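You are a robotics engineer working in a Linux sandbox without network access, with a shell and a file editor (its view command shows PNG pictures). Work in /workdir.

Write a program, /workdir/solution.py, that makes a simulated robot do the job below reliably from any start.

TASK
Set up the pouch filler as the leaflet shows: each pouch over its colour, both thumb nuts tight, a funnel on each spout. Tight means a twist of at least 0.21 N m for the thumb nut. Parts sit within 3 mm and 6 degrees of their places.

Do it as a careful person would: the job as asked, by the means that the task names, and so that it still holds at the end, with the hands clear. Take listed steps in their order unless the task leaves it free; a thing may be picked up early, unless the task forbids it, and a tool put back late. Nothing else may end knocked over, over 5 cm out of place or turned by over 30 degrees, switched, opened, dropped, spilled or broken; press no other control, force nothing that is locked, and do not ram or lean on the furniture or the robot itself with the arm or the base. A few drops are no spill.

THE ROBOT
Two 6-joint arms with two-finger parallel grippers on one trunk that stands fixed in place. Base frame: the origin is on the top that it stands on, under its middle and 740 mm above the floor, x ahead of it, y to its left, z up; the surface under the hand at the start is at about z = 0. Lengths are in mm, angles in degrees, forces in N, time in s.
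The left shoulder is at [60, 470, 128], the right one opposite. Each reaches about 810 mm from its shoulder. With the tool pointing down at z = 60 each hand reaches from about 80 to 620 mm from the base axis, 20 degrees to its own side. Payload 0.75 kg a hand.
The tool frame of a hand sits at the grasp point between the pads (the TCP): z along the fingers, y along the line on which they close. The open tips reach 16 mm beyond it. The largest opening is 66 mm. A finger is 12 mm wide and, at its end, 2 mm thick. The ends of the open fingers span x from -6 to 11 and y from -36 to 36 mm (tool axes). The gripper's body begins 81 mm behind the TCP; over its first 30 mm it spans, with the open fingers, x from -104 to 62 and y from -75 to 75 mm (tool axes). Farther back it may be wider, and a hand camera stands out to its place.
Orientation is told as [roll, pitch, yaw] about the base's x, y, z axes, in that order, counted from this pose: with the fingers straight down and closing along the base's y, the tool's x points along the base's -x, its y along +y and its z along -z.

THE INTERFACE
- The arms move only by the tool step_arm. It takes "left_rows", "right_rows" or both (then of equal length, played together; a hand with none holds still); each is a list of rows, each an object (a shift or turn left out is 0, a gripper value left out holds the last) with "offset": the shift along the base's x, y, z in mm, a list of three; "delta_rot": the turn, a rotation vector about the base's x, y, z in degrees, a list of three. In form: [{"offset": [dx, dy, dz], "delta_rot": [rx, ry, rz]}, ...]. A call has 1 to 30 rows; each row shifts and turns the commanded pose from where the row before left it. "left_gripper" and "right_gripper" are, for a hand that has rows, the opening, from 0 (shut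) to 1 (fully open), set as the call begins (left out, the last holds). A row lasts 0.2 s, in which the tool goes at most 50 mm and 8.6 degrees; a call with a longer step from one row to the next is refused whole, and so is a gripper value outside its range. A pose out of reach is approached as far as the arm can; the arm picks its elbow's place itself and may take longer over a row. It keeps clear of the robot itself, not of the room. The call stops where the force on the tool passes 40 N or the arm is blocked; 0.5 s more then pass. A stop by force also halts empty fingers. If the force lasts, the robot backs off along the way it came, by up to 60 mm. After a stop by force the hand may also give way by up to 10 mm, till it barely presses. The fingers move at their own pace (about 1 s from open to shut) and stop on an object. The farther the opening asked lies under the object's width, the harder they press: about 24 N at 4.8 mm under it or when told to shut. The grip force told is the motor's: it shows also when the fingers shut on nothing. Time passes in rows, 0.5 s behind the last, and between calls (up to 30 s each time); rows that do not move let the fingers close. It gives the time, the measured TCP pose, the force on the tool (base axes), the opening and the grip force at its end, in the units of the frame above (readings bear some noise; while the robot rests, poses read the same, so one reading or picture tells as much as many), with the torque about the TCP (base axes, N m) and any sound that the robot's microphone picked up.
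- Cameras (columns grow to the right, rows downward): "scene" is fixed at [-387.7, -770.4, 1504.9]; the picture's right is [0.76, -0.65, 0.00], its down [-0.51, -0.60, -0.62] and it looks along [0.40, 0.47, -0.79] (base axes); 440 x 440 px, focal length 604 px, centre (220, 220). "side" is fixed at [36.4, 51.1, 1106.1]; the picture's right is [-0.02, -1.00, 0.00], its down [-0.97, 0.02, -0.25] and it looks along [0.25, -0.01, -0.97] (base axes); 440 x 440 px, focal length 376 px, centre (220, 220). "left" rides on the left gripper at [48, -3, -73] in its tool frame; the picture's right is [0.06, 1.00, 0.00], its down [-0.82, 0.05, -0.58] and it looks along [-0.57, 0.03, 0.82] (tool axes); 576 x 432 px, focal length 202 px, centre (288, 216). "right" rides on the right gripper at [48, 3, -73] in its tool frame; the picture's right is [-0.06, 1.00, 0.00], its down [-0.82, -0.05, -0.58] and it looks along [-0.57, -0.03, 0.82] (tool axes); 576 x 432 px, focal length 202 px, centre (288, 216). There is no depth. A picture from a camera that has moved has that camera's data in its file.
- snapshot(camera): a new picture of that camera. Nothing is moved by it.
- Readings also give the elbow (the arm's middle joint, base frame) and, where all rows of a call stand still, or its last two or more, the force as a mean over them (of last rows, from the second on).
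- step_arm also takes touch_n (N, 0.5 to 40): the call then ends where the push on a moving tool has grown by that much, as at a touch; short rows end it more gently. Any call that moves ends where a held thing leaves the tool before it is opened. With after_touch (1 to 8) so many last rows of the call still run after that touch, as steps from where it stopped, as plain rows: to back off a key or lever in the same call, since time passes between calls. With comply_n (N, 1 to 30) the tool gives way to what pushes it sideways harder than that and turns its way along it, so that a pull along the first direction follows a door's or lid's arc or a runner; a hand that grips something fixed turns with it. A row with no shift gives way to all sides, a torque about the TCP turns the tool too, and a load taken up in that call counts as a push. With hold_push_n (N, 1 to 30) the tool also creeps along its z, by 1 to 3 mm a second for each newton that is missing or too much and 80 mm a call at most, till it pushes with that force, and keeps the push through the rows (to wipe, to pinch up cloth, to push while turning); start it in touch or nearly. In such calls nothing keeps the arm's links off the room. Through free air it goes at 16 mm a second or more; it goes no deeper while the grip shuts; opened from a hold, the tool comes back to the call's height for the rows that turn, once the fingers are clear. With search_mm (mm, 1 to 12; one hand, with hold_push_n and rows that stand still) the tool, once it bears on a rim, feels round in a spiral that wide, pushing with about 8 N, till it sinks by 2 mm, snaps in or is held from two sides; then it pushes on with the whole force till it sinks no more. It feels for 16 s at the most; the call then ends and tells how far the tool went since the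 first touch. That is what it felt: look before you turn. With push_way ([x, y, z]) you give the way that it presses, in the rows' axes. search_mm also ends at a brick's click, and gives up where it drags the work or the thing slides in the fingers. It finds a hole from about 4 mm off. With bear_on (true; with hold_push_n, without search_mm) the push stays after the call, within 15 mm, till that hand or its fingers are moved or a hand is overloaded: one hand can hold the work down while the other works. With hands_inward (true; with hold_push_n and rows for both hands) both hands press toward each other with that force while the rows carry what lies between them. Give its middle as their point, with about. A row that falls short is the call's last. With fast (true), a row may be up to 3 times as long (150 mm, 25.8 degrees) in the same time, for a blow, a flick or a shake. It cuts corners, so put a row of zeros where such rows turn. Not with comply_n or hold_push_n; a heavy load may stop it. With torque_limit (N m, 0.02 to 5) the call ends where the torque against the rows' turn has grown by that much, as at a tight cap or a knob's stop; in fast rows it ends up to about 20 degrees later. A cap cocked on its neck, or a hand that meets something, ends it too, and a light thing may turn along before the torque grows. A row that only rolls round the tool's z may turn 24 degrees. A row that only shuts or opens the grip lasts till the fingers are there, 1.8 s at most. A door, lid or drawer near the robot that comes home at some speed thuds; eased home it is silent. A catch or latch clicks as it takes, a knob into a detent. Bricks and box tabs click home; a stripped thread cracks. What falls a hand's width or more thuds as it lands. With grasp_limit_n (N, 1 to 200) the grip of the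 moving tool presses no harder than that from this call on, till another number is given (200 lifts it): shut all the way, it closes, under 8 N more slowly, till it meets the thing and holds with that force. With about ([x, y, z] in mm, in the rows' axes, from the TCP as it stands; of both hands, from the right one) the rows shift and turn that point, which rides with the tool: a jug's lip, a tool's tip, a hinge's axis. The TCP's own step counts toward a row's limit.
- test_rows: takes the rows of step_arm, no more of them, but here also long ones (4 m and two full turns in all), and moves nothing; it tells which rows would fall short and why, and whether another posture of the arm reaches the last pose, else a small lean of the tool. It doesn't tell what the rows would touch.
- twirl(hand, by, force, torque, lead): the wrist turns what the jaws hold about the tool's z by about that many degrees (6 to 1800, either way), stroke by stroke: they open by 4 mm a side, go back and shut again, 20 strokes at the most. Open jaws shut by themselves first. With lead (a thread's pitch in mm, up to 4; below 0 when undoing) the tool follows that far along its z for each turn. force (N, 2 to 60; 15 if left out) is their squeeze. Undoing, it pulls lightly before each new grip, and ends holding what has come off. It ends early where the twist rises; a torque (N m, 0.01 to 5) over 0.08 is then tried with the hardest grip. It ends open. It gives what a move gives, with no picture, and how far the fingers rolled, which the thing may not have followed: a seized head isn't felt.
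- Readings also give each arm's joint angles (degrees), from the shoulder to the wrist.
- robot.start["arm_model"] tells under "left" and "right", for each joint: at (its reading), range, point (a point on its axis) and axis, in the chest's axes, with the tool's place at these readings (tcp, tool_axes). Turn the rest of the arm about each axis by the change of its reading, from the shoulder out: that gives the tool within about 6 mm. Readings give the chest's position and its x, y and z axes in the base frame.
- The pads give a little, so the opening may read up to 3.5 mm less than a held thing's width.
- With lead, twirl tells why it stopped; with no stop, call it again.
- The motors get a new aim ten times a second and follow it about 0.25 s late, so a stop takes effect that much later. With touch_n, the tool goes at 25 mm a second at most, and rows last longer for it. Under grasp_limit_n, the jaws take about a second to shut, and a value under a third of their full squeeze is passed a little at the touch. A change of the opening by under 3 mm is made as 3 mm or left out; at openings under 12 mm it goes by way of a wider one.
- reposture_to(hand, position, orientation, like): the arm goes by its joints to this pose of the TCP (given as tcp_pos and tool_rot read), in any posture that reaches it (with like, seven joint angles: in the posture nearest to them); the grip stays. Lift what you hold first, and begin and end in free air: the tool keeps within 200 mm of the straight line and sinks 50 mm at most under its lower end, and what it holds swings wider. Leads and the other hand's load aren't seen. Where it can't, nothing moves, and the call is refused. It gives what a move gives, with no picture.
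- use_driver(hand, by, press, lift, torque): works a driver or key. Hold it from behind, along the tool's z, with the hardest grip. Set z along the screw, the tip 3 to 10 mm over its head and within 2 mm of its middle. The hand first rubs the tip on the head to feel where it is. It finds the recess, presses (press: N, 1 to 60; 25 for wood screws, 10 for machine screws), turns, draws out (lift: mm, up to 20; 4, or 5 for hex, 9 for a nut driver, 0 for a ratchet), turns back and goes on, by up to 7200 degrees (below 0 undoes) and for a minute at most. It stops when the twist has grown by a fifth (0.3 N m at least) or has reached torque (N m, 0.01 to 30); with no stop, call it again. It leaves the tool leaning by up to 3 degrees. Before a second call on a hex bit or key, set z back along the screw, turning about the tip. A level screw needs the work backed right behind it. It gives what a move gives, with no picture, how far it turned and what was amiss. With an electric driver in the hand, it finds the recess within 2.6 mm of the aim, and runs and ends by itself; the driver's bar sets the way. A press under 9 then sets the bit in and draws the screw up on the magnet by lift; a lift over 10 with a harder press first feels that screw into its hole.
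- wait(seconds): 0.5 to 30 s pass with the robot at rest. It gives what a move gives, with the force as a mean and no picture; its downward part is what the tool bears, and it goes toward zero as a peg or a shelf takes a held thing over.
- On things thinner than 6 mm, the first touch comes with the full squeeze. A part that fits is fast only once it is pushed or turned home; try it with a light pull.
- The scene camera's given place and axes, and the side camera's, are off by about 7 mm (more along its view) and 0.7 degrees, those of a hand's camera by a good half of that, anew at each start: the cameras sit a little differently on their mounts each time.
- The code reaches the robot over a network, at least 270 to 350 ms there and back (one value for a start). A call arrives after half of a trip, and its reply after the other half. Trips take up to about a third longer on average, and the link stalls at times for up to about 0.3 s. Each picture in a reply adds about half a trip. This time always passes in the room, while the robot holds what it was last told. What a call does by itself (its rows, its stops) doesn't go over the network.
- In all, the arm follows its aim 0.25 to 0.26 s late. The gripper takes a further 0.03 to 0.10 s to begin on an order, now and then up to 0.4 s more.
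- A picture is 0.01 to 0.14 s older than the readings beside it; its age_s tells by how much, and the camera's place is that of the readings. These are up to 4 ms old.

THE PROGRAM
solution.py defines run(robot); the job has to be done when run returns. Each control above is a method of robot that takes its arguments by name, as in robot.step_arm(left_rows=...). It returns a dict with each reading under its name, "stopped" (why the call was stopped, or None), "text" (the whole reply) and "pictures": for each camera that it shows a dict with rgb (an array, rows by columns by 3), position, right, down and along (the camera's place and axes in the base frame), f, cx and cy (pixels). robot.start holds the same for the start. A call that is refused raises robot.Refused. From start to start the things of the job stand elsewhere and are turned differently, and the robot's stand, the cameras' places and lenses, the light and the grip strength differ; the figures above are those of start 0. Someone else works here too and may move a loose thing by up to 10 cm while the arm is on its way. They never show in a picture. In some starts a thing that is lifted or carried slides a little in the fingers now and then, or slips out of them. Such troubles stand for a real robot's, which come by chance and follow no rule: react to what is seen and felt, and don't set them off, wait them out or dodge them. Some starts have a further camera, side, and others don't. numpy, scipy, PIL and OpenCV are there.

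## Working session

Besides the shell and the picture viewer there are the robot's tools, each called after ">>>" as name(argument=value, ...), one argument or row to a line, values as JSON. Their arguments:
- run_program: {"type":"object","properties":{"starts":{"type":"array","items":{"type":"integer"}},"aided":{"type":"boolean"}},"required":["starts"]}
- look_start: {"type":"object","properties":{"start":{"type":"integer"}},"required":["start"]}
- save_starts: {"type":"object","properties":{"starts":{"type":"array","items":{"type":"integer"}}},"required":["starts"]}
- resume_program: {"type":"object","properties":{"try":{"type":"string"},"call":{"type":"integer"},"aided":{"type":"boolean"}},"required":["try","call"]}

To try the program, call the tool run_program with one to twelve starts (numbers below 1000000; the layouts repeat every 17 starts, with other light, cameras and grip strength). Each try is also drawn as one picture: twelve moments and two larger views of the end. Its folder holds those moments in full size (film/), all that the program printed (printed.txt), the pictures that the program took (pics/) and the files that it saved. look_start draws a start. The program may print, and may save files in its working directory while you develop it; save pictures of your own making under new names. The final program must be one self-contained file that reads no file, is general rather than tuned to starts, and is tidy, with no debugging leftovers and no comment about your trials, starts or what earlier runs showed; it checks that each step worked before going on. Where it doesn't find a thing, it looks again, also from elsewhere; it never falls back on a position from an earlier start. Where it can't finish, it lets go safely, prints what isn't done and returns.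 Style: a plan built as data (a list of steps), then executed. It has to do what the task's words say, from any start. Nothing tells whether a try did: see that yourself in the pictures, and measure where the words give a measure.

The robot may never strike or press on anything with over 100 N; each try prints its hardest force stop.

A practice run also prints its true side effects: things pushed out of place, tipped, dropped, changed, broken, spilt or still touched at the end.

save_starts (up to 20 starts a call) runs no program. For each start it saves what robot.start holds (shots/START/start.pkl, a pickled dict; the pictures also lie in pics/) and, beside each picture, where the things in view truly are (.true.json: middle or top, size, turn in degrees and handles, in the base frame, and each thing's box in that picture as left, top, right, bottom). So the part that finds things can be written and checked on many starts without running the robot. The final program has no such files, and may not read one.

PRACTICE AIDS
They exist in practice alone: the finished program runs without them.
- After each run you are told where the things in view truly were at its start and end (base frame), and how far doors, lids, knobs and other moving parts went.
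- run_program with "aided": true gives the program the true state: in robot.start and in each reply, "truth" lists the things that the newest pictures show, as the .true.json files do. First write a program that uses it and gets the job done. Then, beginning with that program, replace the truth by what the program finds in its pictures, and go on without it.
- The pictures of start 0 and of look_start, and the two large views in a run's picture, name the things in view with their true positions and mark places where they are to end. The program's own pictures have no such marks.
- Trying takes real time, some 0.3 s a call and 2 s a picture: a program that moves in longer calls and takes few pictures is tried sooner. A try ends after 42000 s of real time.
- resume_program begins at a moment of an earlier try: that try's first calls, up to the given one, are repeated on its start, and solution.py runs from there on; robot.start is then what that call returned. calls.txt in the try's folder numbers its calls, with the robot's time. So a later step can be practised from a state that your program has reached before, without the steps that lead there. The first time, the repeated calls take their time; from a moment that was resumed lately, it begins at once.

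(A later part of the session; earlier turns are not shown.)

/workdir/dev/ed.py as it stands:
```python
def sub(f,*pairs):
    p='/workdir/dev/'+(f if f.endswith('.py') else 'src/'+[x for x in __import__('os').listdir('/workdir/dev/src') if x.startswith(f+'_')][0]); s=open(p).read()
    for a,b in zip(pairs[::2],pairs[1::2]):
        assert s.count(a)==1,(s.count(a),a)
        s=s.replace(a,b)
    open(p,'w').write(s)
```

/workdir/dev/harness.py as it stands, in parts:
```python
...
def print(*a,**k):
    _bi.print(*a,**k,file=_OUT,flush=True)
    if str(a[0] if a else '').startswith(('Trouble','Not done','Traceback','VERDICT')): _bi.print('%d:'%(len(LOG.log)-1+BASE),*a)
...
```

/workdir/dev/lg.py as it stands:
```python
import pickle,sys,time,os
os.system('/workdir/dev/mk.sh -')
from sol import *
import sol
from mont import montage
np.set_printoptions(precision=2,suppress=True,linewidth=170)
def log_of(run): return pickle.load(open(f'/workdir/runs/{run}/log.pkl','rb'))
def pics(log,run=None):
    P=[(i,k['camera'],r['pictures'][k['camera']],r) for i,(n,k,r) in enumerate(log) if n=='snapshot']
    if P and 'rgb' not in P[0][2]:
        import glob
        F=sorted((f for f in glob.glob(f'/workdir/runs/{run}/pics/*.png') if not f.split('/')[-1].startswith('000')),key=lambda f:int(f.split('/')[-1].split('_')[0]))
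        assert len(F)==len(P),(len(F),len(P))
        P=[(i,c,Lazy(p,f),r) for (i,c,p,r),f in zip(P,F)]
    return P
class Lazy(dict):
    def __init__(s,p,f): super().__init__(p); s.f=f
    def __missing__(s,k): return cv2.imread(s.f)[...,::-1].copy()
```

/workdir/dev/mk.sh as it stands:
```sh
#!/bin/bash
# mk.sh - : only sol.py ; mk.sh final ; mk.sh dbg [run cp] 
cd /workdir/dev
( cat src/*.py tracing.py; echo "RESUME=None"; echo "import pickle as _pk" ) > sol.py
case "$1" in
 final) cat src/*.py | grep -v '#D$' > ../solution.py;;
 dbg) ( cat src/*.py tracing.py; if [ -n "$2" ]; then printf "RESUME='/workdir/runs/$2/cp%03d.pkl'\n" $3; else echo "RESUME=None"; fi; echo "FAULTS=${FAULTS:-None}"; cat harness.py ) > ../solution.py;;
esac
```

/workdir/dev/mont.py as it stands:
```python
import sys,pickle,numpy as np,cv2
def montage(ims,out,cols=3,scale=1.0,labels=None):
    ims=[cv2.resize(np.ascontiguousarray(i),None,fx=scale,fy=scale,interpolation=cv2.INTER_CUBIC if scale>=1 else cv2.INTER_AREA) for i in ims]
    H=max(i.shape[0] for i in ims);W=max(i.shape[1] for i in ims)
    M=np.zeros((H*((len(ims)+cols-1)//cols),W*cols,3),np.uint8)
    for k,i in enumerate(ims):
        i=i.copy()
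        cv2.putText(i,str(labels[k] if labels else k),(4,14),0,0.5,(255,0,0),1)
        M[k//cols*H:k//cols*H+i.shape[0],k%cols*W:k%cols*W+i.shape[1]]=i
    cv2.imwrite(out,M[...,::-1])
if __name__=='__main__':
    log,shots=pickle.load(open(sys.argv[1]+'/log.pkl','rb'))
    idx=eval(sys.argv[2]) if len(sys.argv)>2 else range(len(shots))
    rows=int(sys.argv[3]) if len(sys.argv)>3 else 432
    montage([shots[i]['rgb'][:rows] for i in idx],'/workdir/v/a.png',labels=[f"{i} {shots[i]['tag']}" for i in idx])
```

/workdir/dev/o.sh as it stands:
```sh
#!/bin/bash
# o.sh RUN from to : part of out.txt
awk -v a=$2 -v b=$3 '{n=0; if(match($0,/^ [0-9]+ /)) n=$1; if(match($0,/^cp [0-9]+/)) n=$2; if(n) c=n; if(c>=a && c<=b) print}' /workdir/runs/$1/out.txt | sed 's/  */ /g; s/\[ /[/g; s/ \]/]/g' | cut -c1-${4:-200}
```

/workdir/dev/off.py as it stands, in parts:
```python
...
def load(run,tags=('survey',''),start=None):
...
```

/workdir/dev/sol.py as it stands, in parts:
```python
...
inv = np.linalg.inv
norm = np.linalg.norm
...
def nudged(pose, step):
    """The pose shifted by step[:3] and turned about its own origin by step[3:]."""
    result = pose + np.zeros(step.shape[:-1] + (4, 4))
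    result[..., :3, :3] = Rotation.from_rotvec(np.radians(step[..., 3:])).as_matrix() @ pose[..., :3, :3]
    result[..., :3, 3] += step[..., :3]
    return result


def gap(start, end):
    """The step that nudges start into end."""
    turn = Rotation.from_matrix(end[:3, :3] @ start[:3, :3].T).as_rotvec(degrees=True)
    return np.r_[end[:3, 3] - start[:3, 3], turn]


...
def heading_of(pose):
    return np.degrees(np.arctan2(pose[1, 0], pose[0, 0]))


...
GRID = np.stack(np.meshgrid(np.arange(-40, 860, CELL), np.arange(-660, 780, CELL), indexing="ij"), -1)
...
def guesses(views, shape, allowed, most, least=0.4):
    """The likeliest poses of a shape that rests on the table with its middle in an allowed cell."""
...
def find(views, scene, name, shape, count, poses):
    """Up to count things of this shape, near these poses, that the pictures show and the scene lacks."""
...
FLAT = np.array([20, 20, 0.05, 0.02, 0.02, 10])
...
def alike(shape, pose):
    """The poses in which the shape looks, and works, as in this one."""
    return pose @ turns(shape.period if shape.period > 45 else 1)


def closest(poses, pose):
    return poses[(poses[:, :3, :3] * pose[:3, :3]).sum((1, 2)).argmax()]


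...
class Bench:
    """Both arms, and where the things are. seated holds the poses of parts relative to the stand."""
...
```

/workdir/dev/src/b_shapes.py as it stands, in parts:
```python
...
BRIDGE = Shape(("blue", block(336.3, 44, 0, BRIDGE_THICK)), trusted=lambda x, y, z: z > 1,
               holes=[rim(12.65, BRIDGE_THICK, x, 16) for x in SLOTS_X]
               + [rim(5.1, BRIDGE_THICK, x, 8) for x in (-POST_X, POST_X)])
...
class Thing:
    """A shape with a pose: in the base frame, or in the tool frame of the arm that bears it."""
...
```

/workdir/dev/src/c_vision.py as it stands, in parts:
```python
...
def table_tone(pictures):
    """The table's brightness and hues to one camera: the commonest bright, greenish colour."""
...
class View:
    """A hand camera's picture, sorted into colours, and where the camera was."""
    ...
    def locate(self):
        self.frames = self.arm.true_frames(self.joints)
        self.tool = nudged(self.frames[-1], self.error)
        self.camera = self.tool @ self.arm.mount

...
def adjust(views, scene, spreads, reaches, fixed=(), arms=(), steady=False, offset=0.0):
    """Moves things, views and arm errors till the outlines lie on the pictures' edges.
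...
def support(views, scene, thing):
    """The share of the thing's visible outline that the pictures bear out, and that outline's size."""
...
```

```bash
tail -3 /tmp/mem.log; sort -k2 -n /tmp/mem.log | tail -1; cd /workdir/dev; ./o.sh 020_start37 120 900 190 | grep -v "^ survey" | head -100
```

```text
17:30:29 290 3694 0.01
17:30:59 287 3697 0.06
17:31:29 287 3697 0.04
17:10:58 2385 1598 0.23
cp 153 RELAY bridge right 3.1 [244. -25.] [184. -16.] lean 0>0 tilt 0>0
 157 approach bridge s0.96/110 e[-1.6 -54.4 2.3] y0.7 t0.1/0 slip [-1.9 3.6 2.2 0.7 0.1 0.9]
 160 approach bridge s0.97/110 e[-2.1 -58.1 2.5] y0.0 t0.1/0 slip [-2.2 0.9 2.3 0.1 0.2 0.2]
 163 approach bridge s0.97/108 e[-0.9 -59.2 2.2] y-0.0 t0.1/0 slip [-1.2 0.2 2. -0. 0.1 0.2]
 gripped 43.4 [0.5 -0.3 0.1] 32.8
 170 pick bridge s0.88/100 e[-3.7 -56.9 4.3] y0.6 t1.2/2 slip [-3.6 2.1 4.4 0.5 0.2 0.5]
 172 put_down bridge s0.88/100 e[-2.8 -57.1 6.3] y0.8 t0.5/1 slip [-3.2 1.9 5.5 0.5 0.2 0.5]
 182 put_down bridge s0.97/111 e[-1. -58.6 0.] y0.5 t0.0/0 slip [-1.4 0.6 -0.2 -0. 0. 0.2]
cp 183 STEP rack left 1.3 [238. 375.] [350. 18.] lean 10>10 tilt 0>0
 188 approach rack s0.97/91 e[-1. -2. 0.3] y0.5 t0.0/0 slip [0.1 0.7 0.3 -0.1 0.1 0.]
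 191 approach rack s0.97/86 e[-0.8 -1.5 -0.2] y0.5 t0.0/0 slip [0.4 0.9 -0.2 -0. -0.1 -0.]
 194 approach rack s0.99/75 e[-0.1 -2.2 -0.8] y0.5 t0.0/0 slip [0.8 0.2 -0.9 -0. -0.1 -0.]
 gripped 16.6 [0.3 0.1 0.2] 32.9
 201 pick rack s0.98/46 e[-0.2 -2.5 0.9] y-0.0 t0.5/0 slip [0.7 0.3 0.9 -0.2 0.3 0.1]
 208 seat stand s0.00/0 e[0. 0. -1.4] y-0.0 t0.0/0 rack s0.98/46 e[-0.9 -0.1 -0.8] y0.9 t0.9/1 slip [-0.7 -1.1 0.1 0. -0.1 0.1]
 211 seat stand s0.00/0 e[0. 0. -1.4] y-0.0 t0.0/0 rack s0.98/46 e[-1.2 -1.1 -0.3] y0.1 t0.3/0 slip [-0.7 -1.6 -0.1 -0.1 -0.1 0.1]
 over [-0.6 0. 10.9] z4 [-0.7 0.2 6.9] press [0.5 -1.4 4.9] search [0.2 -1.8 0.5] end [0.2 -1.8 0.5 -1.7 -2.1 0.3]
 226 measure stand s0.98/87 e[0. 0. -1.4] y-0.0 t0.0/0 rack s0.99/84 e[-0.5 -1.7 -0.4] y0.1 t0.5/0 slip [0.8 -1.8 -0.1 0.2 0.2 -0.]
 result [-0.6 -0.6 -0. 0.5 0.1 0.1]
cp 227 STEP kale right 1.4 [449. -311.] [354. 97.] lean 50>50 tilt 0>0
 232 approach kale s0.98/40 e[1.5 -58.5 -1.7] y-0.8 t0.0/0 slip [-0. 0.1 -1.4 -0.2 -0. 0.]
 234 approach kale s0.94/52 e[1.5 -58.5 -1.6] y-0.0 t0.0/0 slip [0. 0. -1.5 -0.1 0.1 -0.]
 237 approach kale s0.95/59 e[1.6 -58.6 -1.5] y-0.2 t0.0/0 slip [-0. 0. -1.2 -0.2 0.1 0.]
 gripped 11.9 [-1.4 0.2 -1.6] 8.2
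 245 pick kale s0.17/62 e[2.6 -55.6 0.1] y0.4 t0.5/2 slip [0. 0. 0. 0. 0. 0.]
 251 seat stand s0.00/2 e[0. 0. -1.4] y-0.0 t0.0/0 kale s0.43/73 e[-1.2 -42.5 -2.9] y-4.2 t0.2/18 slip [0.4 -0. 0.3 0. -0. -0.]
 254 seat stand s0.00/6 e[0. 0. -1.4] y-0.0 t0.0/0 kale s0.43/73 e[-0.9 -42.9 -4.1] y-4.1 t0.1/18 slip [1. -0.8 -0.1 -0. -0.1 -0.1]
Trouble in seating the kale at +86 mm along the stand: the stand is no longer where it was seen
 260 put_down kale s0.52/73 e[-3.1 -43.4 -5.3] y-3.9 t0.3/19 slip [-0.6 -0.4 -1.7 -0. 0.1 -0.]
 follow kale 0.06>0.67 [-8.7 -14.9 -2.1 6. -0.1 -3.2]
 270 put_down kale s0.70/55 e[-1. -51.7 -3.5] y-4.2 t6.0/0 slip [-0.5 -0.3 -1.9 -0.1 0.1 0.1]
scene bri[189 -21] sta[356 18] hol[433 294] kal[188 170] kal[151 -291] car[467 -118] car[300 -335] fun[381 467] fun[389 253] fun[525 428] fun[476 156] gauge [2.8 33.5]
cp 332 STEP kale left 0.0 [187. 166.] [356. 108.] lean 0>0 tilt 0>0
 follow kale 0.06>0.08 kept
 336 approach kale s0.06/62 e[-6.4 -56.1 -0.4] y0.6 t0.3/0 slip [1.2 1.4 0.5 -0.3 0. -0.]
Trouble in seating the kale at +86 mm along the stand: the kale is no longer where it was seen
scene bri[189 -21] sta[355 18] hol[432 294] kal[152 -290] car[467 -118] car[300 -335] fun[380 467] fun[389 253] fun[525 428] fun[476 156] kal[188 227] gauge [2.3 33.1]
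cp 421 STEP kale left 0.0 [189. 230.] [356. 107.] lean 0>0 tilt 0>0
 425 approach kale s0.87/63 e[-1.2 -1.4 -0.3] y0.4 t0.3/0 slip [-0.9 -1.5 0.1 0.2 -0. 0.1]
 428 approach kale s0.88/72 e[-1.3 -1.7 0.1] y0.8 t0.3/0 slip [-1.2 -1.3 0.5 0.1 -0. 0.1]
 431 approach kale s0.92/72 e[-1.8 -1.9 0.3] y0.5 t0.3/0 slip [-1.9 -1.2 0.3 -0. -0.2 0.2]
 gripped 11.3 [1. -1.3 1.6] 8.4
 440 pick kale s0.28/59 e[0.5 2.1 0.7] y-3.3 t0.7/0 slip [-0.6 -1.1 0.7 0.1 0.1 0.1]
 444 seat stand s0.96/52 e[0. 0. -1.3] y0.0 t0.1/0 kale s0.21/52 e[1.4 3.3 -0.4] y-4.0 t0.0/1 slip [-0.2 -0.6 -0.6 0.2 0.1 0.]
 446 seat stand s0.90/51 e[0. 0. -1.3] y0.0 t0.1/0 kale s0.23/52 e[0.8 3.2 -0.9] y-3.9 t0.2/1 slip [-0.2 -0.1 -0.7 0.1 0.2 0.]
 over [0. -0.9 39.7] z4 [-0.5 -0.3 5.9] end [-1. -0.5 2.5 0.1 0.1 -0.]
 460 measure stand s0.92/63 e[0. 0. -1.3] y0.0 t0.1/0 kale s0.83/29 e[-0.2 -0.5 -1.4] y0.2 t0.1/0 slip [-0.6 -0.9 -0.6 0.1 0.1 0.1]
 result [-1.1 -0. 0.1 -0. 0. 3.1]
cp 461 STEP kale right 1.1 [151. -293.] [355. 44.] lean 30>30 tilt 0>0
 466 approach kale s0.95/85 e[1.1 -57.6 -0.9] y0.4 t0.0/0 slip [-1.4 1.1 -2.6 -0.1 0. -0.2]
 469 approach kale s0.95/99 e[0.8 -57.1 -1.2] y-0.2 t0.0/0 slip [-1.3 1.4 -2.2 -0.2 -0.1 -0.1]
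 472 approach kale s0.96/103 e[0.7 -57.1 -1.4] y-0.0 t0.0/0 slip [-1.4 1.4 -2.5 -0.1 -0.1 -0.1]
 gripped 11.4 [0.4 0.5 -1.2] 8.1
 479 pick kale s0.26/81 e[1.4 -57.1 -1.1] y1.1 t0.3/1 slip [-1.1 1.2 -2.7 -0.3 -0.1 -0.1]
 485 seat stand s0.32/23 e[0. 0. -1.3] y0.0 t0.1/0 kale s0.20/85 e[1.3 -49.6 -1.] y-1.2 t0.7/8 slip [0.7 0.2 1. 0.1 0. -0.]
 487 seat rack s0.85/19 e[0. -1. -0.4] y0.0 t0.1/0 kale s0.31/81 e[1.8 -42.8 -3.] y-3.0 t0.1/16 slip [0.7 1.5 0.3 0. 0.1 0.1]
 over [-0.3 -0.4 41.9] z28 [-0.1 0.6 34.8] end [-0.1 0.6 34.8 0.5 -0.4 -0.1]
 495 seat rack s0.33/17 e[0. -1. -0.4] y0.0 t0.1/0 kale s0.25/85 e[2.8 -41.1 -3.6] y-4.2 t1.0/18 slip [1. 0.7 0.3 0.1 0.2 0.1]
 497 seat rack s0.65/19 e[0. -1. -0.4] y0.0 t0.1/0 kale s0.17/82 e[1.8 -40.9 -3.1] y-3.3 t0.3/19 slip [1. 1.1 0.5 0. 0.1 0.1]
 over [-0.2 -0.8 44.5] z28 [-1.2 2.6 33.8] end [-1.2 2.6 33.8 0.6 -0.3 0.3]
 507 seat rack s0.42/18 e[0. -1. -0.4] y0.0 t0.1/0 kale s0.26/84 e[2.3 -40.7 -4.3] y-4.0 t0.2/21 slip [1. 0.8 0.2 0.1 0.2 0.]
 510 seat rack s0.57/20 e[0. -1. -0.4] y0.0 t0.1/0 kale s0.23/82 e[1.6 -39.8 -4.3] y-3.9 t0.2/20 slip [0.8 0.7 0.4 0.1 0.1 0.]
 over [-0.1 0.3 42.] z28 [1.3 1.7 33.9] end [1.3 1.7 33.9 0.6 -0.2 0.2]
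Trouble in seating the kale at +28 mm along the stand: the kale did not go into its seat
 525 put_down kale s0.36/87 e[-10. -46.3 -3.] y-2.4 t0.5/19 slip [0.3 0.6 0.4 0. -0. 0.]
 follow kale 0.03>0.68 [11.2 -17. 0.4 3. 2.6 0.5]
 535 put_down kale s0.72/62 e[-2.8 -54.2 -0.7] y-3.1 t4.0/0 slip [0.5 0.6 0.5 0. -0. 0.]
 follow kale 0.17>0.32 kept
scene bri[189 -21] sta[356 18] hol[432 294] kal[113 86] car[467 -118] car[300 -335] fun[380 467] fun[389 253] fun[525 428] fun[476 156] gauge [2.5 33.3]
cp 625 STEP kale left 0.0 [117. 84.] [355. 107.] lean 1>0 tilt 1>0
 follow kale 0.07>0.24 kept
 630 approach kale s0.07/65 e[-13.2 -41.6 -1.1] y-0.1 t0.9/0 slip [-0.1 1.3 -0.1 -0.1 -0.1 -0.1]
Trouble in seating the kale at +86 mm along the stand: the kale is no longer where it was seen
scene bri[189 -21] sta[356 18] hol[433 294] car[467 -118] car[300 -335] fun[380 467] fun[389 253] fun[525 428] fun[476 156] kal[114 142] gauge [2.6 33.5]
cp 730 STEP kale left 0.0 [111. 144.] [356. 108.] lean 1>0 tilt 1>0
 735 approach kale s0.84/63 e[-1.3 -1.8 -0.3] y-0.3 t0.6/0 slip [-1. -1.5 0.7 -0. -0.2 -0.1]
 738 approach kale s0.84/73 e[-1.5 -1.7 -0.5] y-0.3 t0.6/0 slip [-0.9 -1.7 0.9 0.1 -0.2 -0.1]
 741 approach kale s0.83/72 e[-1. -1.9 -0.5] y-0.3 t0.6/0 slip [-0.4 -1.8 -0.7 0.2 -0.2 -0.]
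 gripped 10.8 [-0. -0.2 -0.8] 10.0
 748 pick kale s0.17/59 e[-1.8 0.1 0.8] y-0.1 t0.5/0 slip [0.1 -1.5 -0.4 -0.1 0. -0.1]
 753 seat stand s0.78/54 e[0. 0. -1.2] y-0.0 t0.1/0 kale s0.10/54 e[0.9 15.8 -1.5] y1.3 t0.5/18 slip [-0.4 -0.2 -0.3 -0. 0.1 0.1]
 755 seat stand s0.81/57 e[0. 0. -1.2] y-0.0 t0.1/0 kale s0.12/54 e[0.7 15.9 -1.8] y1.1 t0.2/19 slip [-0.3 -0.4 -0.3 0. 0.1 0.1]
 over [-0.1 -1.1 40.5] z28 [3.4 1.5 34.1] end [3.4 1.5 34.1 -0.7 -0.4 0.5]
 763 seat stand s0.79/54 e[0. 0. -1.2] y-0.0 t0.1/0 kale s0.13/54 e[2.6 18.1 -4.] y3.1 t0.4/23 slip [-0.4 -0.4 -0.2 0.1 0.1 0.1]
 766 seat stand s0.85/56 e[0. 0. -1.2] y-0.0 t0.1/0 kale s0.14/54 e[-2.8 -4.2 43.8] y3.0 t0.1/7 slip [-0.3 -0.4 -0.4 0. 0.1 0.1]
 over [-0.8 0.4 40.5] z20 [-6.5 -5. 27.1] end [-6.5 -5. 27.1 -0.7 -0.1 -0.6]
 775 seat stand s0.79/56 e[0. 0. -1.2] y-0.0 t0.1/0 kale s0.05/53 e[0.8 15.8 -5.8] y14.0 t0.2/17 slip [-1. -0.4 -0.2 0. -0.1 0.1]
 778 seat stand s0.85/58 e[0. 0. -1.2] y-0.0 t0.1/0 kale s0.10/53 e[1.3 15.4 -6.] y13.8 t0.5/17 slip [-1.2 -0.4 -0.3 0. -0.1 0.]
 over [-0.7 -0.5 40.2] z20 [2.8 1.1 26.6] end [2.8 1.1 26.6 -0.7 -0.6 -0.2]
Trouble in seating the kale at +86 mm along the stand: the kale did not go into its seat
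 793 put_down kale s0.21/61 e[-16.2 -14.8 -7.] y15.1 t0.6/23 slip [1.4 -0.1 0.4 -0. 0.1 0.]
 follow kale 0.22>0.34 kept
 803 put_down kale s0.22/59 e[45.6 9.5 44.] y-6.9 t0.0/99 slip [1.2 -0. 0.3 -0.1 0.1 0.]
Trouble in seating the kale at +86 mm along the stand: the kale did not stay where it was set down
scene bri[189 -21] sta[355 18] hol[432 294] car[468 -118] car[300 -335] fun[381 467] fun[389 253] fun[525 428] fun[476 156] gauge [2.1 33.4]
Not done: seating the kale at +86 mm along the stand
Not done: seating the kale at +28 mm along the stand
Not done: seating the carrot at -28 mm along the stand
Not done: seating the carrot at -86 mm along the stand
Not done: seating the bridge at +0 mm along the stand
```

```bash
cd /workdir/dev; cat > t12.py <<'E'
from lg import *
def first_views(run):
    L=log_of(run)
    class R: start=L[0][2]
    b=Bench(R); P=pics(L,run)[:24]; V=[]
    for a in b.arms:
        Q=[p for i,c,p,r in P if c==a.hand]; a.tone=table_tone(Q); V+=[View(a,p,66) for p in Q]
    T={}
    for e in L[:P[-1][0]+1]:
        if isinstance(e[2],dict):
            for t in e[2].get('truth') or []: T[t['name'],tuple(np.round(np.array(t['centre'])/20))]=t
    return b,V,list(T.values())
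if __name__=='__main__':
  for run in sys.argv[1:]:
    b,V,T=first_views(run); tb=[t for t in T if 'bridge' in t['name']][0]; print(run,tb['centre'],tb['yaw'])
    for W in V,V[:12],V[12:]:
        g=guesses(W,BRIDGE,True,1,-1)[0]; print('  guess',g[:2,3].round(),heading_of(g).round())
    for a,W in zip(b.arms,(V[:12],V[12:])):
        print('  views',[guesses([v],BRIDGE,True,1,-1)[0][:2,3].round().astype(int).tolist() for v in W])
E
python t12.py 020_start37; head -3 ../runs/020_start37/out.txt; for r in ../runs/020*; do head -12 $r/out.txt | grep -o "gauge.*" | head -1; done; ./o.sh 020_start34 590 700 200 | head -20;  ./o.sh 020_start36 53 250 200 | head -40
```

```text
020_start37 [242.0, -5.0, 5.0] -90.0
  guess [244.   4.] 90.0
  guess [240.   8.] 90.0
  guess [260. -36.] 90.0
  views [[236, 20], [244, 4], [632, 636], [556, 628], [172, 192], [568, 636], [240, 0], [256, 12], [240, 4], [240, 4], [244, 16], [236, 20]]
  views [[256, -64], [264, -20], [416, -28], [316, -340], [224, -196], [348, -464], [268, -24], [264, -32], [264, -16], [260, -40], [260, -52], [256, -72]]
scene bri[244 -29] sta[355  18] rac[233 378] hol[433 294] kal[ 456 -311] kal[ 152 -291] car[ 467 -118] car[ 300 -335] fun[381 467] fun[389 253] fun[525 428] fun[476 156] gauge [ 2.5 33.3]
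greenness [-9.86 -2.41 18.72 17.9 ]
cp 153 RELAY bridge right 3.1 [244. -25.] [184. -16.] lean 0>0 tilt 0>0
gauge [-3.8 -1.9]
gauge [5.7 2.9]
gauge [-5.2 -2.4]
gauge [ 2.5 33.3]
gauge [-3.1 -0.5]
gauge [1.1 0.1]
gauge [ 2.  -7.3]
gauge [3.2 2.4]
gauge [ 3.4 -2.8]
 590 approach bridge s0.97/107 e[0.2 -0.3 -0.9] y-0.3 t0.0/0 slip [0.7 -0.4 -0.5 0.1 0.1 -0.]
 593 approach bridge s0.97/107 e[0.3 -0.2 -1.] y-0.2 t0.0/0 slip [0.2 -0.5 -0.4 0.1 -0. -0.]
 596 approach bridge s0.97/106 e[0.3 -0.2 -0.9] y-0.2 t0.0/0 slip [0.3 -0.4 -0.4 0.1 -0. -0.]
 gripped 43.5 [0.5 0.3 -0.6] 29.8
 603 pick bridge s0.88/98 e[0.5 -0.5 -2.] y-0.3 t0.2/0 slip [0.5 -0.7 -0.9 -0. 0. -0.]
Trouble in seating the bridge at +0 mm along the stand: stopped in row 5 (left hand): the held thing left the tool; the commanded pose is now the measured one
scene sta[364 47] hol[444 344] nut[167 169] nut[216 -86] fun[142 265] fun[666 288] fun[455 457] fun[614 439] bri[175 -62] gauge [-3.8 -1.9]
cp 680 Trouble in seating the bridge at +0 mm along the stand: no way to take the bridge was found
scene sta[364 47] hol[444 343] nut[167 168] nut[216 -86] fun[142 264] fun[666 288] fun[455 457] fun[615 439] bri[175 -62] gauge [-3.7 -1.9]
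cp 53 RELAY bridge right 2.9 [251. -23.] [85. -212.] lean 5>5 tilt 0>0
 58 approach bridge s0.97/107 e[-0.9 0.8 0.] y-0.0 t0.0/0 slip [-0.8 -0.4 -0.7 0. -0.3 -0.3]
 61 approach bridge s0.97/107 e[-1.2 1.1 -0.2] y-0.1 t0.0/0 slip [-0.8 -0.5 -0.6 0. -0.3 -0.3]
 64 approach bridge s0.96/106 e[-1.1 0.7 0.1] y-0.1 t0.0/0 slip [-1. -0.5 -0.3 -0. -0.4 -0.3]
 gripped 43.4 [0.9 2. 0.6] 32.0
Trouble in seating the rack at +0 mm along the stand: stopped in row 8 (right hand): the held thing left the tool; the commanded pose is now the measured one
scene sta[364 -10] rac[279 310] hol[457 290] kal[228 -332] kal[116 -85] car[446 -235] car[404 -326] nut[480 -23] nut[102 15] fun[488 152] fun[372 195]T71 fun[417 423] fun[163 193] bri[254 -25] gauge [
cp 149 RELAY bridge right 3.0 [254. -22.] [84. -212.] lean 0>0 tilt 0>0
 155 approach bridge s0.98/117 e[-1.1 1.3 -0.3] y-0.1 t0.3/0 slip [-0.7 -0.5 -0.5 0.1 -0.2 -0.2]
 158 approach bridge s0.97/111 e[-1.9 0.8 -0.3] y-0.3 t0.2/0 slip [-1.3 -0.8 -0.6 0.1 -0.3 -0.5]
 161 approach bridge s0.97/110 e[-1.3 1. -0.4] y-0.1 t0.2/0 slip [-0.4 -1.1 -0.5 0.2 -0.1 -0.2]
 gripped 43.4 [0.1 -0.5 -0.7] 32.8
 168 pick bridge s0.80/102 e[-0.8 2. -0.7] y-0.9 t0.1/0 slip [-0.7 -0.6 -0.7 0.1 -0.1 -0.2]
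Trouble in seating the rack at +0 mm along the stand: stopped in row 7 (right hand): the held thing left the tool; the commanded pose is now the measured one
 survey kale [101. -90. 60.] 0.14/302
scene sta[364 -9] rac[279 310] hol[456 290] kal[228 -332] car[445 -235] car[404 -326] nut[480 -23] nut[102 15] fun[488 152] fun[372 196]T71 fun[416 423] fun[163 193] kal[78 -113] bri[216 -185] gauge [
```

```bash
cd /workdir/dev; python - <<'E'
import pickle,glob,numpy as np
np.set_printoptions(precision=1,suppress=True,linewidth=170)
E=[]
for r in sorted(glob.glob('/workdir/runs/0[12]*')):
    f=sorted(glob.glob(r+'/cp*.pkl'),key=lambda f:int(f.split('cp')[-1][:-4]))
    if f and r[-20:].find('019')+r.find('020')+r.find('018')>-3:
        D=pickle.load(open(f[0],'rb'))
        for a in D['arms']: print(r[14:],a['hand'][0],a['error']); E.append(a['error'])
print(np.mean(E,0),np.std(E,0),sep='\n')
E
ls /workdir/runs | tr '\n' ' '; cat ba1.py | head -40
```

```text
018_start0 l [-2.5 -0.3 -0.2  7.4  1.7 -1.2  1.7  3.5 -1.2 -1.8  4.3 -0.7  0.2  0.3 -0. ]
018_start0 r [ 0.5  0.3 -0.2 -0.8  0.8 -0.9 -1.7 -3.6 -0.7 -2.1  1.2  2.9 -0.3  0.3  0. ]
018_start1 l [ -0.3  -0.1   0.1   0.1  -1.3   1.    0.1   1.6   0.1 -10.   -4.3   1.4  -0.1  -0.2  -0.2]
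018_start1 r [-0.2  0.4 -0.1  2.1 -2.   1.  -0.1 -1.8  2.4  0.3  1.  -1.   0.2 -0.3 -0.3]
018_start3 l [-0.3  0.1 -0.4  1.  -0.2  2.2 -0.6  3.5 -1.9 -0.1  0.4 -0.6  0.5  0.1 -0.3]
018_start3 r [-1.2 -0.2  0.3  4.4 -1.3 -0.6  0.5 -3.5 -0.6 -0.5  0.5  3.6  0.2  0.2  1. ]
019_start19 l [ 0.7 -0.1 -0.  -0.7  0.5 -1.5 -0.1 -1.3 -1.4  5.   4.8 -3.8  0.2 -0.5  0.1]
019_start19 r [ 0.7  0.4  0.  -3.6  2.4  1.3  0.   1.4  0.7 -0.4  1.4  0.1 -0.1 -0.1 -0. ]
019_start22 l [ 0.3 -0.2  0.  -1.4  0.1 -2.8  0.6 -2.  -0.7  0.3  1.2 -1.6 -0.1  0.3  0.3]
019_start22 r [ 1.2  0.  -0.1 -3.2 -0.8  0.5 -0.4  2.  -0.2  2.5  2.  -0.9 -0.3 -0.2  0.7]
019_start26 l [-0.9  0.1 -0.3  0.5  2.9  0.4  0.6  3.1 -1.1 -5.4 -1.   5.8  0.5  0.2 -0.2]
019_start26 r [ 0.2 -0.2 -0.5  2.5 -1.6  0.6 -0.7 -3.2 -1.4 -6.   0.4 -1.   0.1 -0.1  0.2]
019_start27 l [ 0.1 -0.1 -0.1 -0.2  0.8 -1.9  0.5  0.2 -0.8  1.6  5.6  1.5  0.3  0.  -0.1]
019_start27 r [ 1.2 -0.3  0.1 -3.2 -0.2 -1.9 -0.5  0.  -0.8 -2.4  2.8 -1.5 -0.2  0.1  0.2]
020_start34 l [-2.6 -0.3 -0.   7.4  1.6 -1.4  1.6  2.5 -0.4  1.3 -4.4 -7.3 -0.2  0.1 -0.3]
020_start34 r [ 0.4  0.2 -0.1 -0.7  0.7 -1.1 -1.7 -2.6  0.6  6.2  4.4 -6.3  0.6 -0.2  0.4]
020_start35 l [-0.2  0.1 -0.   0.  -1.2  1.1 -0.1  1.7 -1.   2.2  1.  -4.4 -0.2  0.4 -0.2]
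020_start35 r [-0.3  0.3 -0.2  2.1 -1.9  0.9  0.  -1.8  0.1  3.9 -0.4 -5.1 -0.1 -0.1  0.2]
020_start36 l [ 0.6  0.  -0.  -0.8  0.4 -1.7  0.1 -1.  -1.1 -0.7 -0.2 -1.7 -0.2  0.   0.2]
020_start36 r [ 0.9  0.5 -0.2 -3.7  2.4  1.4 -0.1  1.1 -0.2  4.5 -1.8  2.5  0.2  0.3  0.4]
020_start37 l [-0.5  0.  -0.2  1.1 -0.3  2.2 -0.3 31.6 -0.6 -0.8 -1.4 -5.1 -0.3  0.2  0.1]
020_start37 r [ -1.    0.1  -0.    4.4  -1.1   0.3   0.1 -31.8   1.6   2.5  -2.1  -2.5   0.1   0.1  -0.3]
020_start38 l [-0.4  0.1 -0.4  0.6  2.1 -1.6  1.  -0.9 -0.7 -4.2  3.5  5.1  0.2 -0.1  0.4]
020_start38 r [ 1.3  0.1  0.1 -3.5  0.5 -1.6 -0.9  0.7  0.3 -0.8 -4.1 -3.1  0.   0.1  0.1]
020_start39 l [ 0.4 -0.2 -0.1 -1.4  0.1 -2.9  0.5 -0.6 -1.1  6.4 -0.3  0.2  0.  -0.1  0. ]
020_start39 r [ 1.3  0.1 -0.2 -3.2 -0.7  0.5 -0.4  0.6  0.1 -1.9  4.3  1.6 -0.3  0.1  0. ]
020_start40 l [-0.  -0.1  0.   2.6 -2.1 -0.5  0.6 -0.7  0.1 -3.4 -5.1  5.  -0.1 -0.2  0.4]
020_start40 r [ 1.   0.7 -0.5 -5.7  1.9 -2.8 -0.6  0.7  2.2  7.2 -2.4 -6.4 -0.2  0.   0.1]
020_start41 l [ 0.4  0.1  0.1 -2.9  0.5  1.4  0.5 -2.7  0.1  3.3  1.9  1.9  0.4 -0.1 -0. ]
020_start41 r [ 1.2  0.5  0.2 -2.3 -2.  -0.1 -0.4  2.7  2.1 -1.8  0.9 -0.3  0.1  0.2  0. ]
020_start42 l [ 0.4 -0.2  0.2  0.9 -2.6  3.4  0.2 -0.5 -0.7 -2.   5.1  3.8 -0.2  0.1  0.5]
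020_start42 r [ 0.7  0.1  0.2 -3.7  0.2  0.3 -0.1  0.6  0.3  1.3  2.  -3.2  0.1  0.2  0.2]
[ 0.1  0.1 -0.1 -0.1  0.  -0.2 -0.  -0.  -0.2  0.1  0.7 -0.7  0.   0.   0.1]
[0.9 0.2 0.2 3.1 1.5 1.6 0.7 8.2 1.1 3.7 2.9 3.5 0.2 0.2 0.3]
002_start0 003_start0 004_start12 004_start4 004_start7 005_start4 006_start4 007_start11 007_start15 007_start5 008_start0 008_start13 008_start2 009_start0 010_start0 011_start0 012_start0 013_start0 014_start0 015_start0 016_start0 017_start0 018_start0 018_start1 018_start3 019_start19 019_start22 019_start26 019_start27 020_start34 020_start35 020_start36 020_start37 020_start38 020_start39 020_start40 020_start41 020_start42 from fit0 import *
import sys
from scipy.sparse import lil_matrix
from mont import montage
D0=dict(bl=336,bw=44,bh=10,hp=56,hr=12,sp=150,sr=5,sl=335,sw=131,sh=14,f=202.4)
def models(D):
    br=[box_edges(336,44,0,1)]; br[0][0]*=[D['bl']/336,D['bw']/44,D['bh']]
    for k in(-1.5,-.5,.5,1.5):
        br+= [ring_edges((k*D['hp'],0),D['hr'],D['bh'],1,-1),ring_edges((k*D['hp'],0),D['hr'],0,-1,-1)]
    for k in(-1,1):
        br+= [ring_edges((k*D['sp'],0),D['sr'],D['bh'],1,-1,8),ring_edges((k*D['sp'],0),D['sr'],0,-1,-1,8)]
    st=box_edges(335,131,0,1); st[0]*=[D['sl']/335,D['sw']/131,D['sh']]
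    return {'blue':cat(br),'stand':st}
def place(M,pose):
    R=rz(pose[2]); return [M[0]@R.T+[pose[0],pose[1],0]]+[m@R.T for m in M[1:]]
def fit_pic(pic,poses,D,cam=None,first=True):
    im,cl=classes(pic['rgb']); M=models(D); W={k:place(M[k],poses[k]) for k in M}
    valid=np.ones(im.shape[:2],np.float32); cam=cam or cam_of(pic)
    for rng in ((25,18,12,8,5,3,2) if first else (3,2)):
        obs={k:search(cam,im,cl[k],cl['table'],valid,*W[k],rng) for k in W}
        if sum(len(o[0]) for o in obs.values())<40: return None
        def res(x):
            c=cam.moved(x); return np.concatenate([((c.proj(W[k][0][o[0]])[0]-o[1])*o[2]).sum(1) for k,o in obs.items()]+[x*.05])
        r=least_squares(res,np.zeros(6),loss='cauchy',f_scale=max(.4,rng/5)); cam=cam.moved(r.x)
    return cam,obs,np.median(np.abs(r.fun))
if __name__=='__main__':
    log,S=pickle.load(open(sys.argv[1]+'/log.pkl','rb'))
    S=[s for s in S if s['cam'] in SH and not s['tag']]
    T={t['name']:t for s in S for t in s['truth']}
    poses={'blue':T['blue bridge']['centre'][:2]+[T['blue bridge']['yaw']],'stand':T['filling stand']['centre'][:2]+[T['filling stand']['yaw']]}
    D=dict(D0); F=[fit_pic(s,poses,D) for s in S]
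    keys=list(D)
    for it in range(2):
        use=[i for i,f in enumerate(F) if f and f[2]<(.8 if it==0 else .3) and min(len(o[0]) for o in f[1].values())>25]
        def unpack(x): return {k:D[k]+x[j] for j,k in enumerate(keys)},{'blue':np.array(poses['blue'])+x[len(keys):len(keys)+3],'stand':poses['stand']}
        ng=len(keys)+3
        def res(x):
            d,ps=unpack(x); M=models(d); W={k:place(M[k],ps[k]) for k in M}; out=[]
            for j,i in enumerate(use):
                c=F[i][0].moved(x[ng+6*j:ng+6*j+6]); c.f=d['f']
```

```bash
cd /workdir/dev; cat > t13.py <<'E'
from t12 import *
import glob
def truth_err(run):
    f=sorted(glob.glob(f'/workdir/runs/{run}/cp*.pkl'),key=lambda f:int(f.split('cp')[-1][:-4]))[0]
    E=[a['error'].copy() for a in pickle.load(open(f,'rb'))['arms']]
    for e in E:
        if abs(e[7])>20: e[7]-=np.sign(e[7])*28.5
    return E
def old(b,V):
    br=Thing("bridge", BRIDGE, guesses(V, BRIDGE, True, 1, -1)[0])
    adjust(V,[br],{br:FLAT},(24,20,14,10,6,4),arms=b.arms); return br
def new(b,V):
    br=Thing("bridge", BRIDGE, guesses(V, BRIDGE, True, 1, -1)[0])
    near=norm(GRID-br.pose[:2,3],axis=-1)<110; S=[]
    for v in V:
        for pose in guesses([v],BRIDGE,near,1,0.35):
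            v.error=gap(v.tool,closest(alike(BRIDGE,br.pose),pose)@inv(pose)@v.tool); v.locate(); S.append(v)
    adjust(S,[br],{br:FLAT},(14,14,10),arms=b.arms)
    adjust(V,[br],{br:FLAT},(14,10,6,4),arms=b.arms); new.n=len(S); return br
if __name__=='__main__':
  rng=np.random.default_rng(int(sys.argv[1])); sd=np.array([1.4,.3,.3,4.5,2.2,2.2,0,0,0,5,5,5,.4,.4,.4])
  for run in sys.argv[2:]:
    b,V,T=first_views(run); E=truth_err(run); J=[v.joints for v in V]; M=[a.given_mount for a in b.arms]; out=[]
    for k in range(4):
        N=[e*1 if k==0 else rng.normal(size=15)*sd for e in E]
        for f in (old,new):
            for a,e,n,m in zip(b.arms,E,N,M):
                a.error=np.zeros(15); a.given_mount=nudged(m,(e-n)[9:])
                for v,j in zip(V,J):
                    if v.arm is a: v.joints=j+(e-n)[:6]; v.error=np.zeros(6); v.locate()
            t0=time.time(); br=f(b,V)
            s=[support(W,[br],br)[0] for W in(V[:12],V[12:])]
            out.append('%s %.2f %.2f y%.0f%s'%(f.__name__[0],*s,b.arms[0].error[7]-b.arms[1].error[7],' n%d |'%new.n if f is new else ''))
    print(run[-7:],*out,'%.0fs'%(time.time()-t0),flush=True)
E
python t13.py 0 020_start37 020_start34 020_start35 020_start36 020_start38 020_start39 > /tmp/o1 2>&1 & sleep 3; python t13.py 1 020_start40 020_start41 020_start42 019_start26 019_start27 018_start3 > /tmp/o2 2>&1; wait; cat /tmp/o1 /tmp/o2
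```

```text
start37 o 0.97 0.69 y51 n 0.96 0.96 y5 n15 | o 0.96 0.96 y5 n 0.96 0.96 y5 n15 | o 0.96 0.96 y5 n 0.96 0.96 y5 n15 | o 0.96 0.96 y5 n 0.96 0.96 y5 n16 | 5s
start34 o 0.00 0.00 y0 n 0.00 0.00 y0 n0 | o 0.05 0.16 y-1 n 0.05 0.14 y-3 n0 | o 0.34 0.53 y-39 n 0.96 0.96 y4 n15 | o 0.96 0.96 y4 n 0.96 0.96 y4 n15 | 5s
start35 o 0.94 0.97 y3 n 0.94 0.97 y3 n14 | o 0.94 0.97 y3 n 0.94 0.97 y3 n13 | o 0.94 0.97 y3 n 0.94 0.97 y3 n13 | o 0.94 0.61 y-43 n 0.94 0.97 y3 n15 | 5s
start36 o 0.96 0.97 y-1 n 0.96 0.97 y-1 n16 | o 0.96 0.97 y-1 n 0.96 0.97 y-1 n16 | o 0.09 0.97 y-4 n 0.44 0.97 y-16 n14 | o 0.96 0.97 y-1 n 0.96 0.97 y-1 n16 | 5s
start38 o 0.94 0.96 y-1 n 0.94 0.96 y-1 n16 | o 0.94 0.96 y-1 n 0.94 0.96 y-1 n16 | o 0.94 0.96 y-1 n 0.94 0.96 y-1 n16 | o 0.94 0.96 y-1 n 0.94 0.96 y-1 n16 | 5s
start39 o 0.96 0.96 y-1 n 0.96 0.96 y-1 n14 | o 0.96 0.97 y-1 n 0.96 0.97 y-1 n14 | o 0.96 0.97 y-1 n 0.96 0.97 y-1 n14 | o 0.54 0.97 y-34 n 0.96 0.97 y-1 n14 | 5s
start40 o 0.97 0.97 y-2 n 0.97 0.97 y-2 n15 | o 0.96 0.62 y-42 n 0.97 0.97 y-2 n15 | o 0.97 0.69 y-4 n 0.97 0.97 y-2 n15 | o 0.97 0.97 y-2 n 0.97 0.97 y-2 n15 | 5s
start41 o 0.97 0.96 y-3 n 0.97 0.96 y-3 n14 | o 0.00 0.00 y0 n 0.00 0.00 y0 n0 | o 0.29 0.00 y-1 n 0.97 0.16 y10 n6 | o 0.97 0.96 y-3 n 0.97 0.96 y-3 n13 | 5s
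start42 o 0.96 0.96 y0 n 0.96 0.96 y0 n11 | o 0.00 0.96 y1 n 0.00 0.96 y0 n5 | o 0.00 0.02 y-0 n 0.00 0.01 y-0 n0 | o 0.52 0.96 y-31 n 0.96 0.96 y1 n11 | 5s
start26 o 0.96 0.96 y4 n 0.96 0.96 y4 n13 | o 0.00 0.96 y-0 n 0.19 0.96 y6 n9 | o 0.09 0.12 y-1 n 0.08 0.11 y-2 n0 | o 0.96 0.58 y-26 n 0.96 0.96 y4 n15 | 5s
start27 o 0.95 0.96 y-1 n 0.95 0.96 y-1 n16 | o 0.95 0.96 y-1 n 0.95 0.96 y-1 n16 | o 0.95 0.96 y-1 n 0.95 0.96 y-1 n16 | o 0.95 0.96 y-1 n 0.95 0.96 y-1 n16 | 5s
_start3 o 0.94 0.97 y5 n 0.94 0.97 y5 n14 | o 0.95 0.97 y5 n 0.95 0.97 y5 n15 | o 0.95 0.97 y5 n 0.95 0.97 y5 n15 | o 0.95 0.97 y5 n 0.95 0.97 y5 n16 | 5s
```

```bash
cd /workdir/dev; python - <<'E'
from ed import sub
sub('t13.py','''    br=Thing("bridge", BRIDGE, guesses(V, BRIDGE, True, 1, -1)[0])
    near=norm(GRID-br.pose[:2,3],axis=-1)<110; S=[]
    for v in V:
        for pose in guesses([v],BRIDGE,near,1,0.35):
            v.error=gap(v.tool,closest(alike(BRIDGE,br.pose),pose)@inv(pose)@v.tool); v.locate(); S.append(v)
''','''    seen={v:pose for v in V for pose in guesses([v],BRIDGE,True,1,0.3)}
    P=np.array([p[:2,3] for p in seen.values()]); D=norm(P[:,None]-P,axis=-1); k=np.minimum(D,130).sum(1).argmin()
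    br=Thing("bridge", BRIDGE, list(seen.values())[k]); S=[v for v,d in zip(seen,D[k]) if d<130]
    for v in S:
            pose=seen[v]; v.error=gap(v.tool,closest(alike(BRIDGE,br.pose),pose)@inv(pose)@v.tool); v.locate()
''','for f in (old,new):','for f in (new,):','range(4)','range(7)')
E
python t13.py 0 020_start37 020_start34 020_start35 020_start36 020_start38 020_start39 > /tmp/o1 2>&1 & sleep 3; python t13.py 1 020_start40 020_start41 020_start42 019_start26 019_start27 018_start3 > /tmp/o2 2>&1; wait; cat /tmp/o1 /tmp/o2 | sed 's/ n 0/ 0/g'
```

```text
start37 0.96 0.96 y5 n15 | 0.96 0.96 y5 n16 | 0.96 0.96 y5 n16 | 0.96 0.96 y5 n16 | 0.96 0.96 y5 n14 | 0.96 0.96 y5 n13 | 0.96 0.96 y5 n15 | 5s
start34 0.96 0.96 y4 n15 | 0.96 0.96 y4 n16 | 0.96 0.96 y4 n16 | 0.96 0.96 y4 n14 | 0.96 0.96 y4 n15 | 0.00 0.96 y-0 n8 | 0.96 0.96 y4 n16 | 5s
start35 0.94 0.97 y3 n15 | 0.94 0.97 y3 n14 | 0.94 0.97 y3 n15 | 0.94 0.97 y3 n14 | 0.94 0.97 y3 n15 | 0.94 0.97 y3 n13 | 0.95 0.97 y3 n15 | 5s
start36 0.96 0.97 y-1 n16 | 0.96 0.97 y-1 n16 | 0.96 0.97 y-1 n16 | 0.96 0.97 y-1 n15 | 0.96 0.97 y-1 n16 | 0.96 0.97 y-1 n15 | 0.96 0.97 y-1 n16 | 5s
start38 0.94 0.96 y-1 n16 | 0.95 0.96 y-1 n16 | 0.83 0.96 y-1 n12 | 0.94 0.96 y-1 n16 | 0.94 0.96 y-1 n16 | 0.94 0.96 y-1 n16 | 0.94 0.96 y-1 n16 | 5s
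start39 0.96 0.96 y-1 n14 | 0.96 0.97 y-1 n12 | 0.96 0.00 y0 n8 | 0.96 0.97 y-1 n14 | 0.96 0.97 y-1 n13 | 0.96 0.97 y-1 n14 | 0.96 0.97 y-1 n14 | 4s
start40 0.97 0.97 y-2 n15 | 0.97 0.97 y-2 n14 | 0.97 0.97 y-2 n14 | 0.97 0.97 y-2 n15 | 0.97 0.97 y-2 n15 | 0.97 0.97 y-2 n15 | 0.97 0.97 y-2 n15 | 5s
start41 0.97 0.96 y-3 n13 | 0.00 0.96 y0 n6 | 0.97 0.96 y-3 n14 | 0.97 0.96 y-3 n11 | 0.97 0.96 y-3 n11 | 0.97 0.96 y-2 n13 | 0.97 0.96 y-3 n11 | 5s
start42 0.96 0.96 y0 n12 | 0.96 0.96 y0 n11 | 0.96 0.96 y0 n12 | 0.96 0.96 y0 n10 | 0.96 0.96 y0 n12 | 0.96 0.96 y0 n12 | 0.96 0.96 y0 n10 | 5s
start26 0.96 0.96 y4 n14 | 0.96 0.96 y4 n15 | 0.96 0.96 y4 n14 | 0.97 0.96 y4 n14 | 0.96 0.96 y5 n15 | 0.96 0.96 y5 n14 | 0.96 0.96 y5 n10 | 5s
start27 0.95 0.96 y-1 n16 | 0.95 0.96 y-1 n16 | 0.95 0.96 y-1 n16 | 0.95 0.96 y-1 n16 | 0.95 0.96 y-1 n16 | 0.95 0.96 y-1 n15 | 0.95 0.96 y-1 n15 | 5s
_start3 0.94 0.97 y5 n15 | 0.95 0.97 y5 n15 | 0.95 0.97 y5 n16 | 0.94 0.97 y5 n14 | 0.94 0.97 y5 n16 | 0.94 0.97 y5 n16 | 0.94 0.97 y5 n16 | 5s
```

```bash
cd /workdir/dev; sed -i 's/k=np.minimum(D,130).sum(1).argmin()/k=D.sum(1).argmin(); new.far=D[k].max()/; s/if d<130\]/if d<260]/; s/n%d |.%new.n/n%d f%d |'"'"'%(new.n,new.far)/' t13.py
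python t13.py 0 020_start37 020_start34 020_start35 020_start36 020_start38 020_start39 > /tmp/o1 2>&1 & sleep 3; python t13.py 1 020_start40 020_start41 020_start42 019_start26 019_start27 018_start3 > /tmp/o2 2>&1; wait; cat /tmp/o1 /tmp/o2 | sed 's/ n 0/ 0/g; s/0\.9[4-7] 0\.9[4-7] y[-0-9]*/ok/g'
```

```text
start37 ok n15 f76 | ok n16 f42 | ok n16 f127 | ok n16 f86 | ok n15 f354 | ok n15 f324 | ok n15 f108 | 5s
start34 ok n15 f54 | ok n16 f39 | ok n17 f193 | ok n16 f102 | ok n16 f148 | ok n14 f465 | ok n16 f83 | 5s
start35 ok n15 f37 | ok n14 f62 | ok n15 f96 | ok n14 f461 | ok n15 f26 | ok n15 f194 | ok n15 f86 | 6s
start36 ok n16 f114 | ok n16 f36 | ok n16 f98 | ok n16 f132 | ok n16 f46 | ok n16 f189 | ok n16 f112 | 5s
start38 ok n16 f60 | ok n16 f129 | ok n16 f182 | ok n16 f110 | ok n16 f49 | ok n16 f78 | ok n16 f84 | 5s
start39 ok n14 f72 | ok n14 f176 | ok n13 f334 | ok n14 f110 | ok n13 f42 | ok n14 f109 | ok n14 f90 | 5s
start40 ok n15 f80 | ok n15 f463 | ok n15 f159 | ok n15 f475 | ok n15 f464 | ok n15 f534 | ok n15 f73 | 5s
start41 ok n13 f270 | ok n14 f192 | ok n14 f95 | ok n13 f559 | ok n14 f207 | ok n15 f138 | ok n13 f272 | 5s
start42 ok n13 f157 | ok n11 f406 | ok n14 f152 | ok n12 f157 | ok n12 f64 | ok n12 f484 | ok n11 f172 | 5s
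start26 ok n14 f40 | ok n15 f21 | ok n15 f132 | ok n14 f52 | ok n15 f111 | ok n15 f130 | ok n13 f309 | 5s
start27 ok n16 f76 | ok n16 f125 | ok n16 f386 | ok n16 f72 | ok n16 f12 | ok n15 f125 | ok n16 f142 | 5s
_start3 ok n15 f56 | ok n16 f182 | ok n16 f90 | ok n15 f134 | ok n16 f56 | ok n16 f56 | ok n16 f75 | 4s
```

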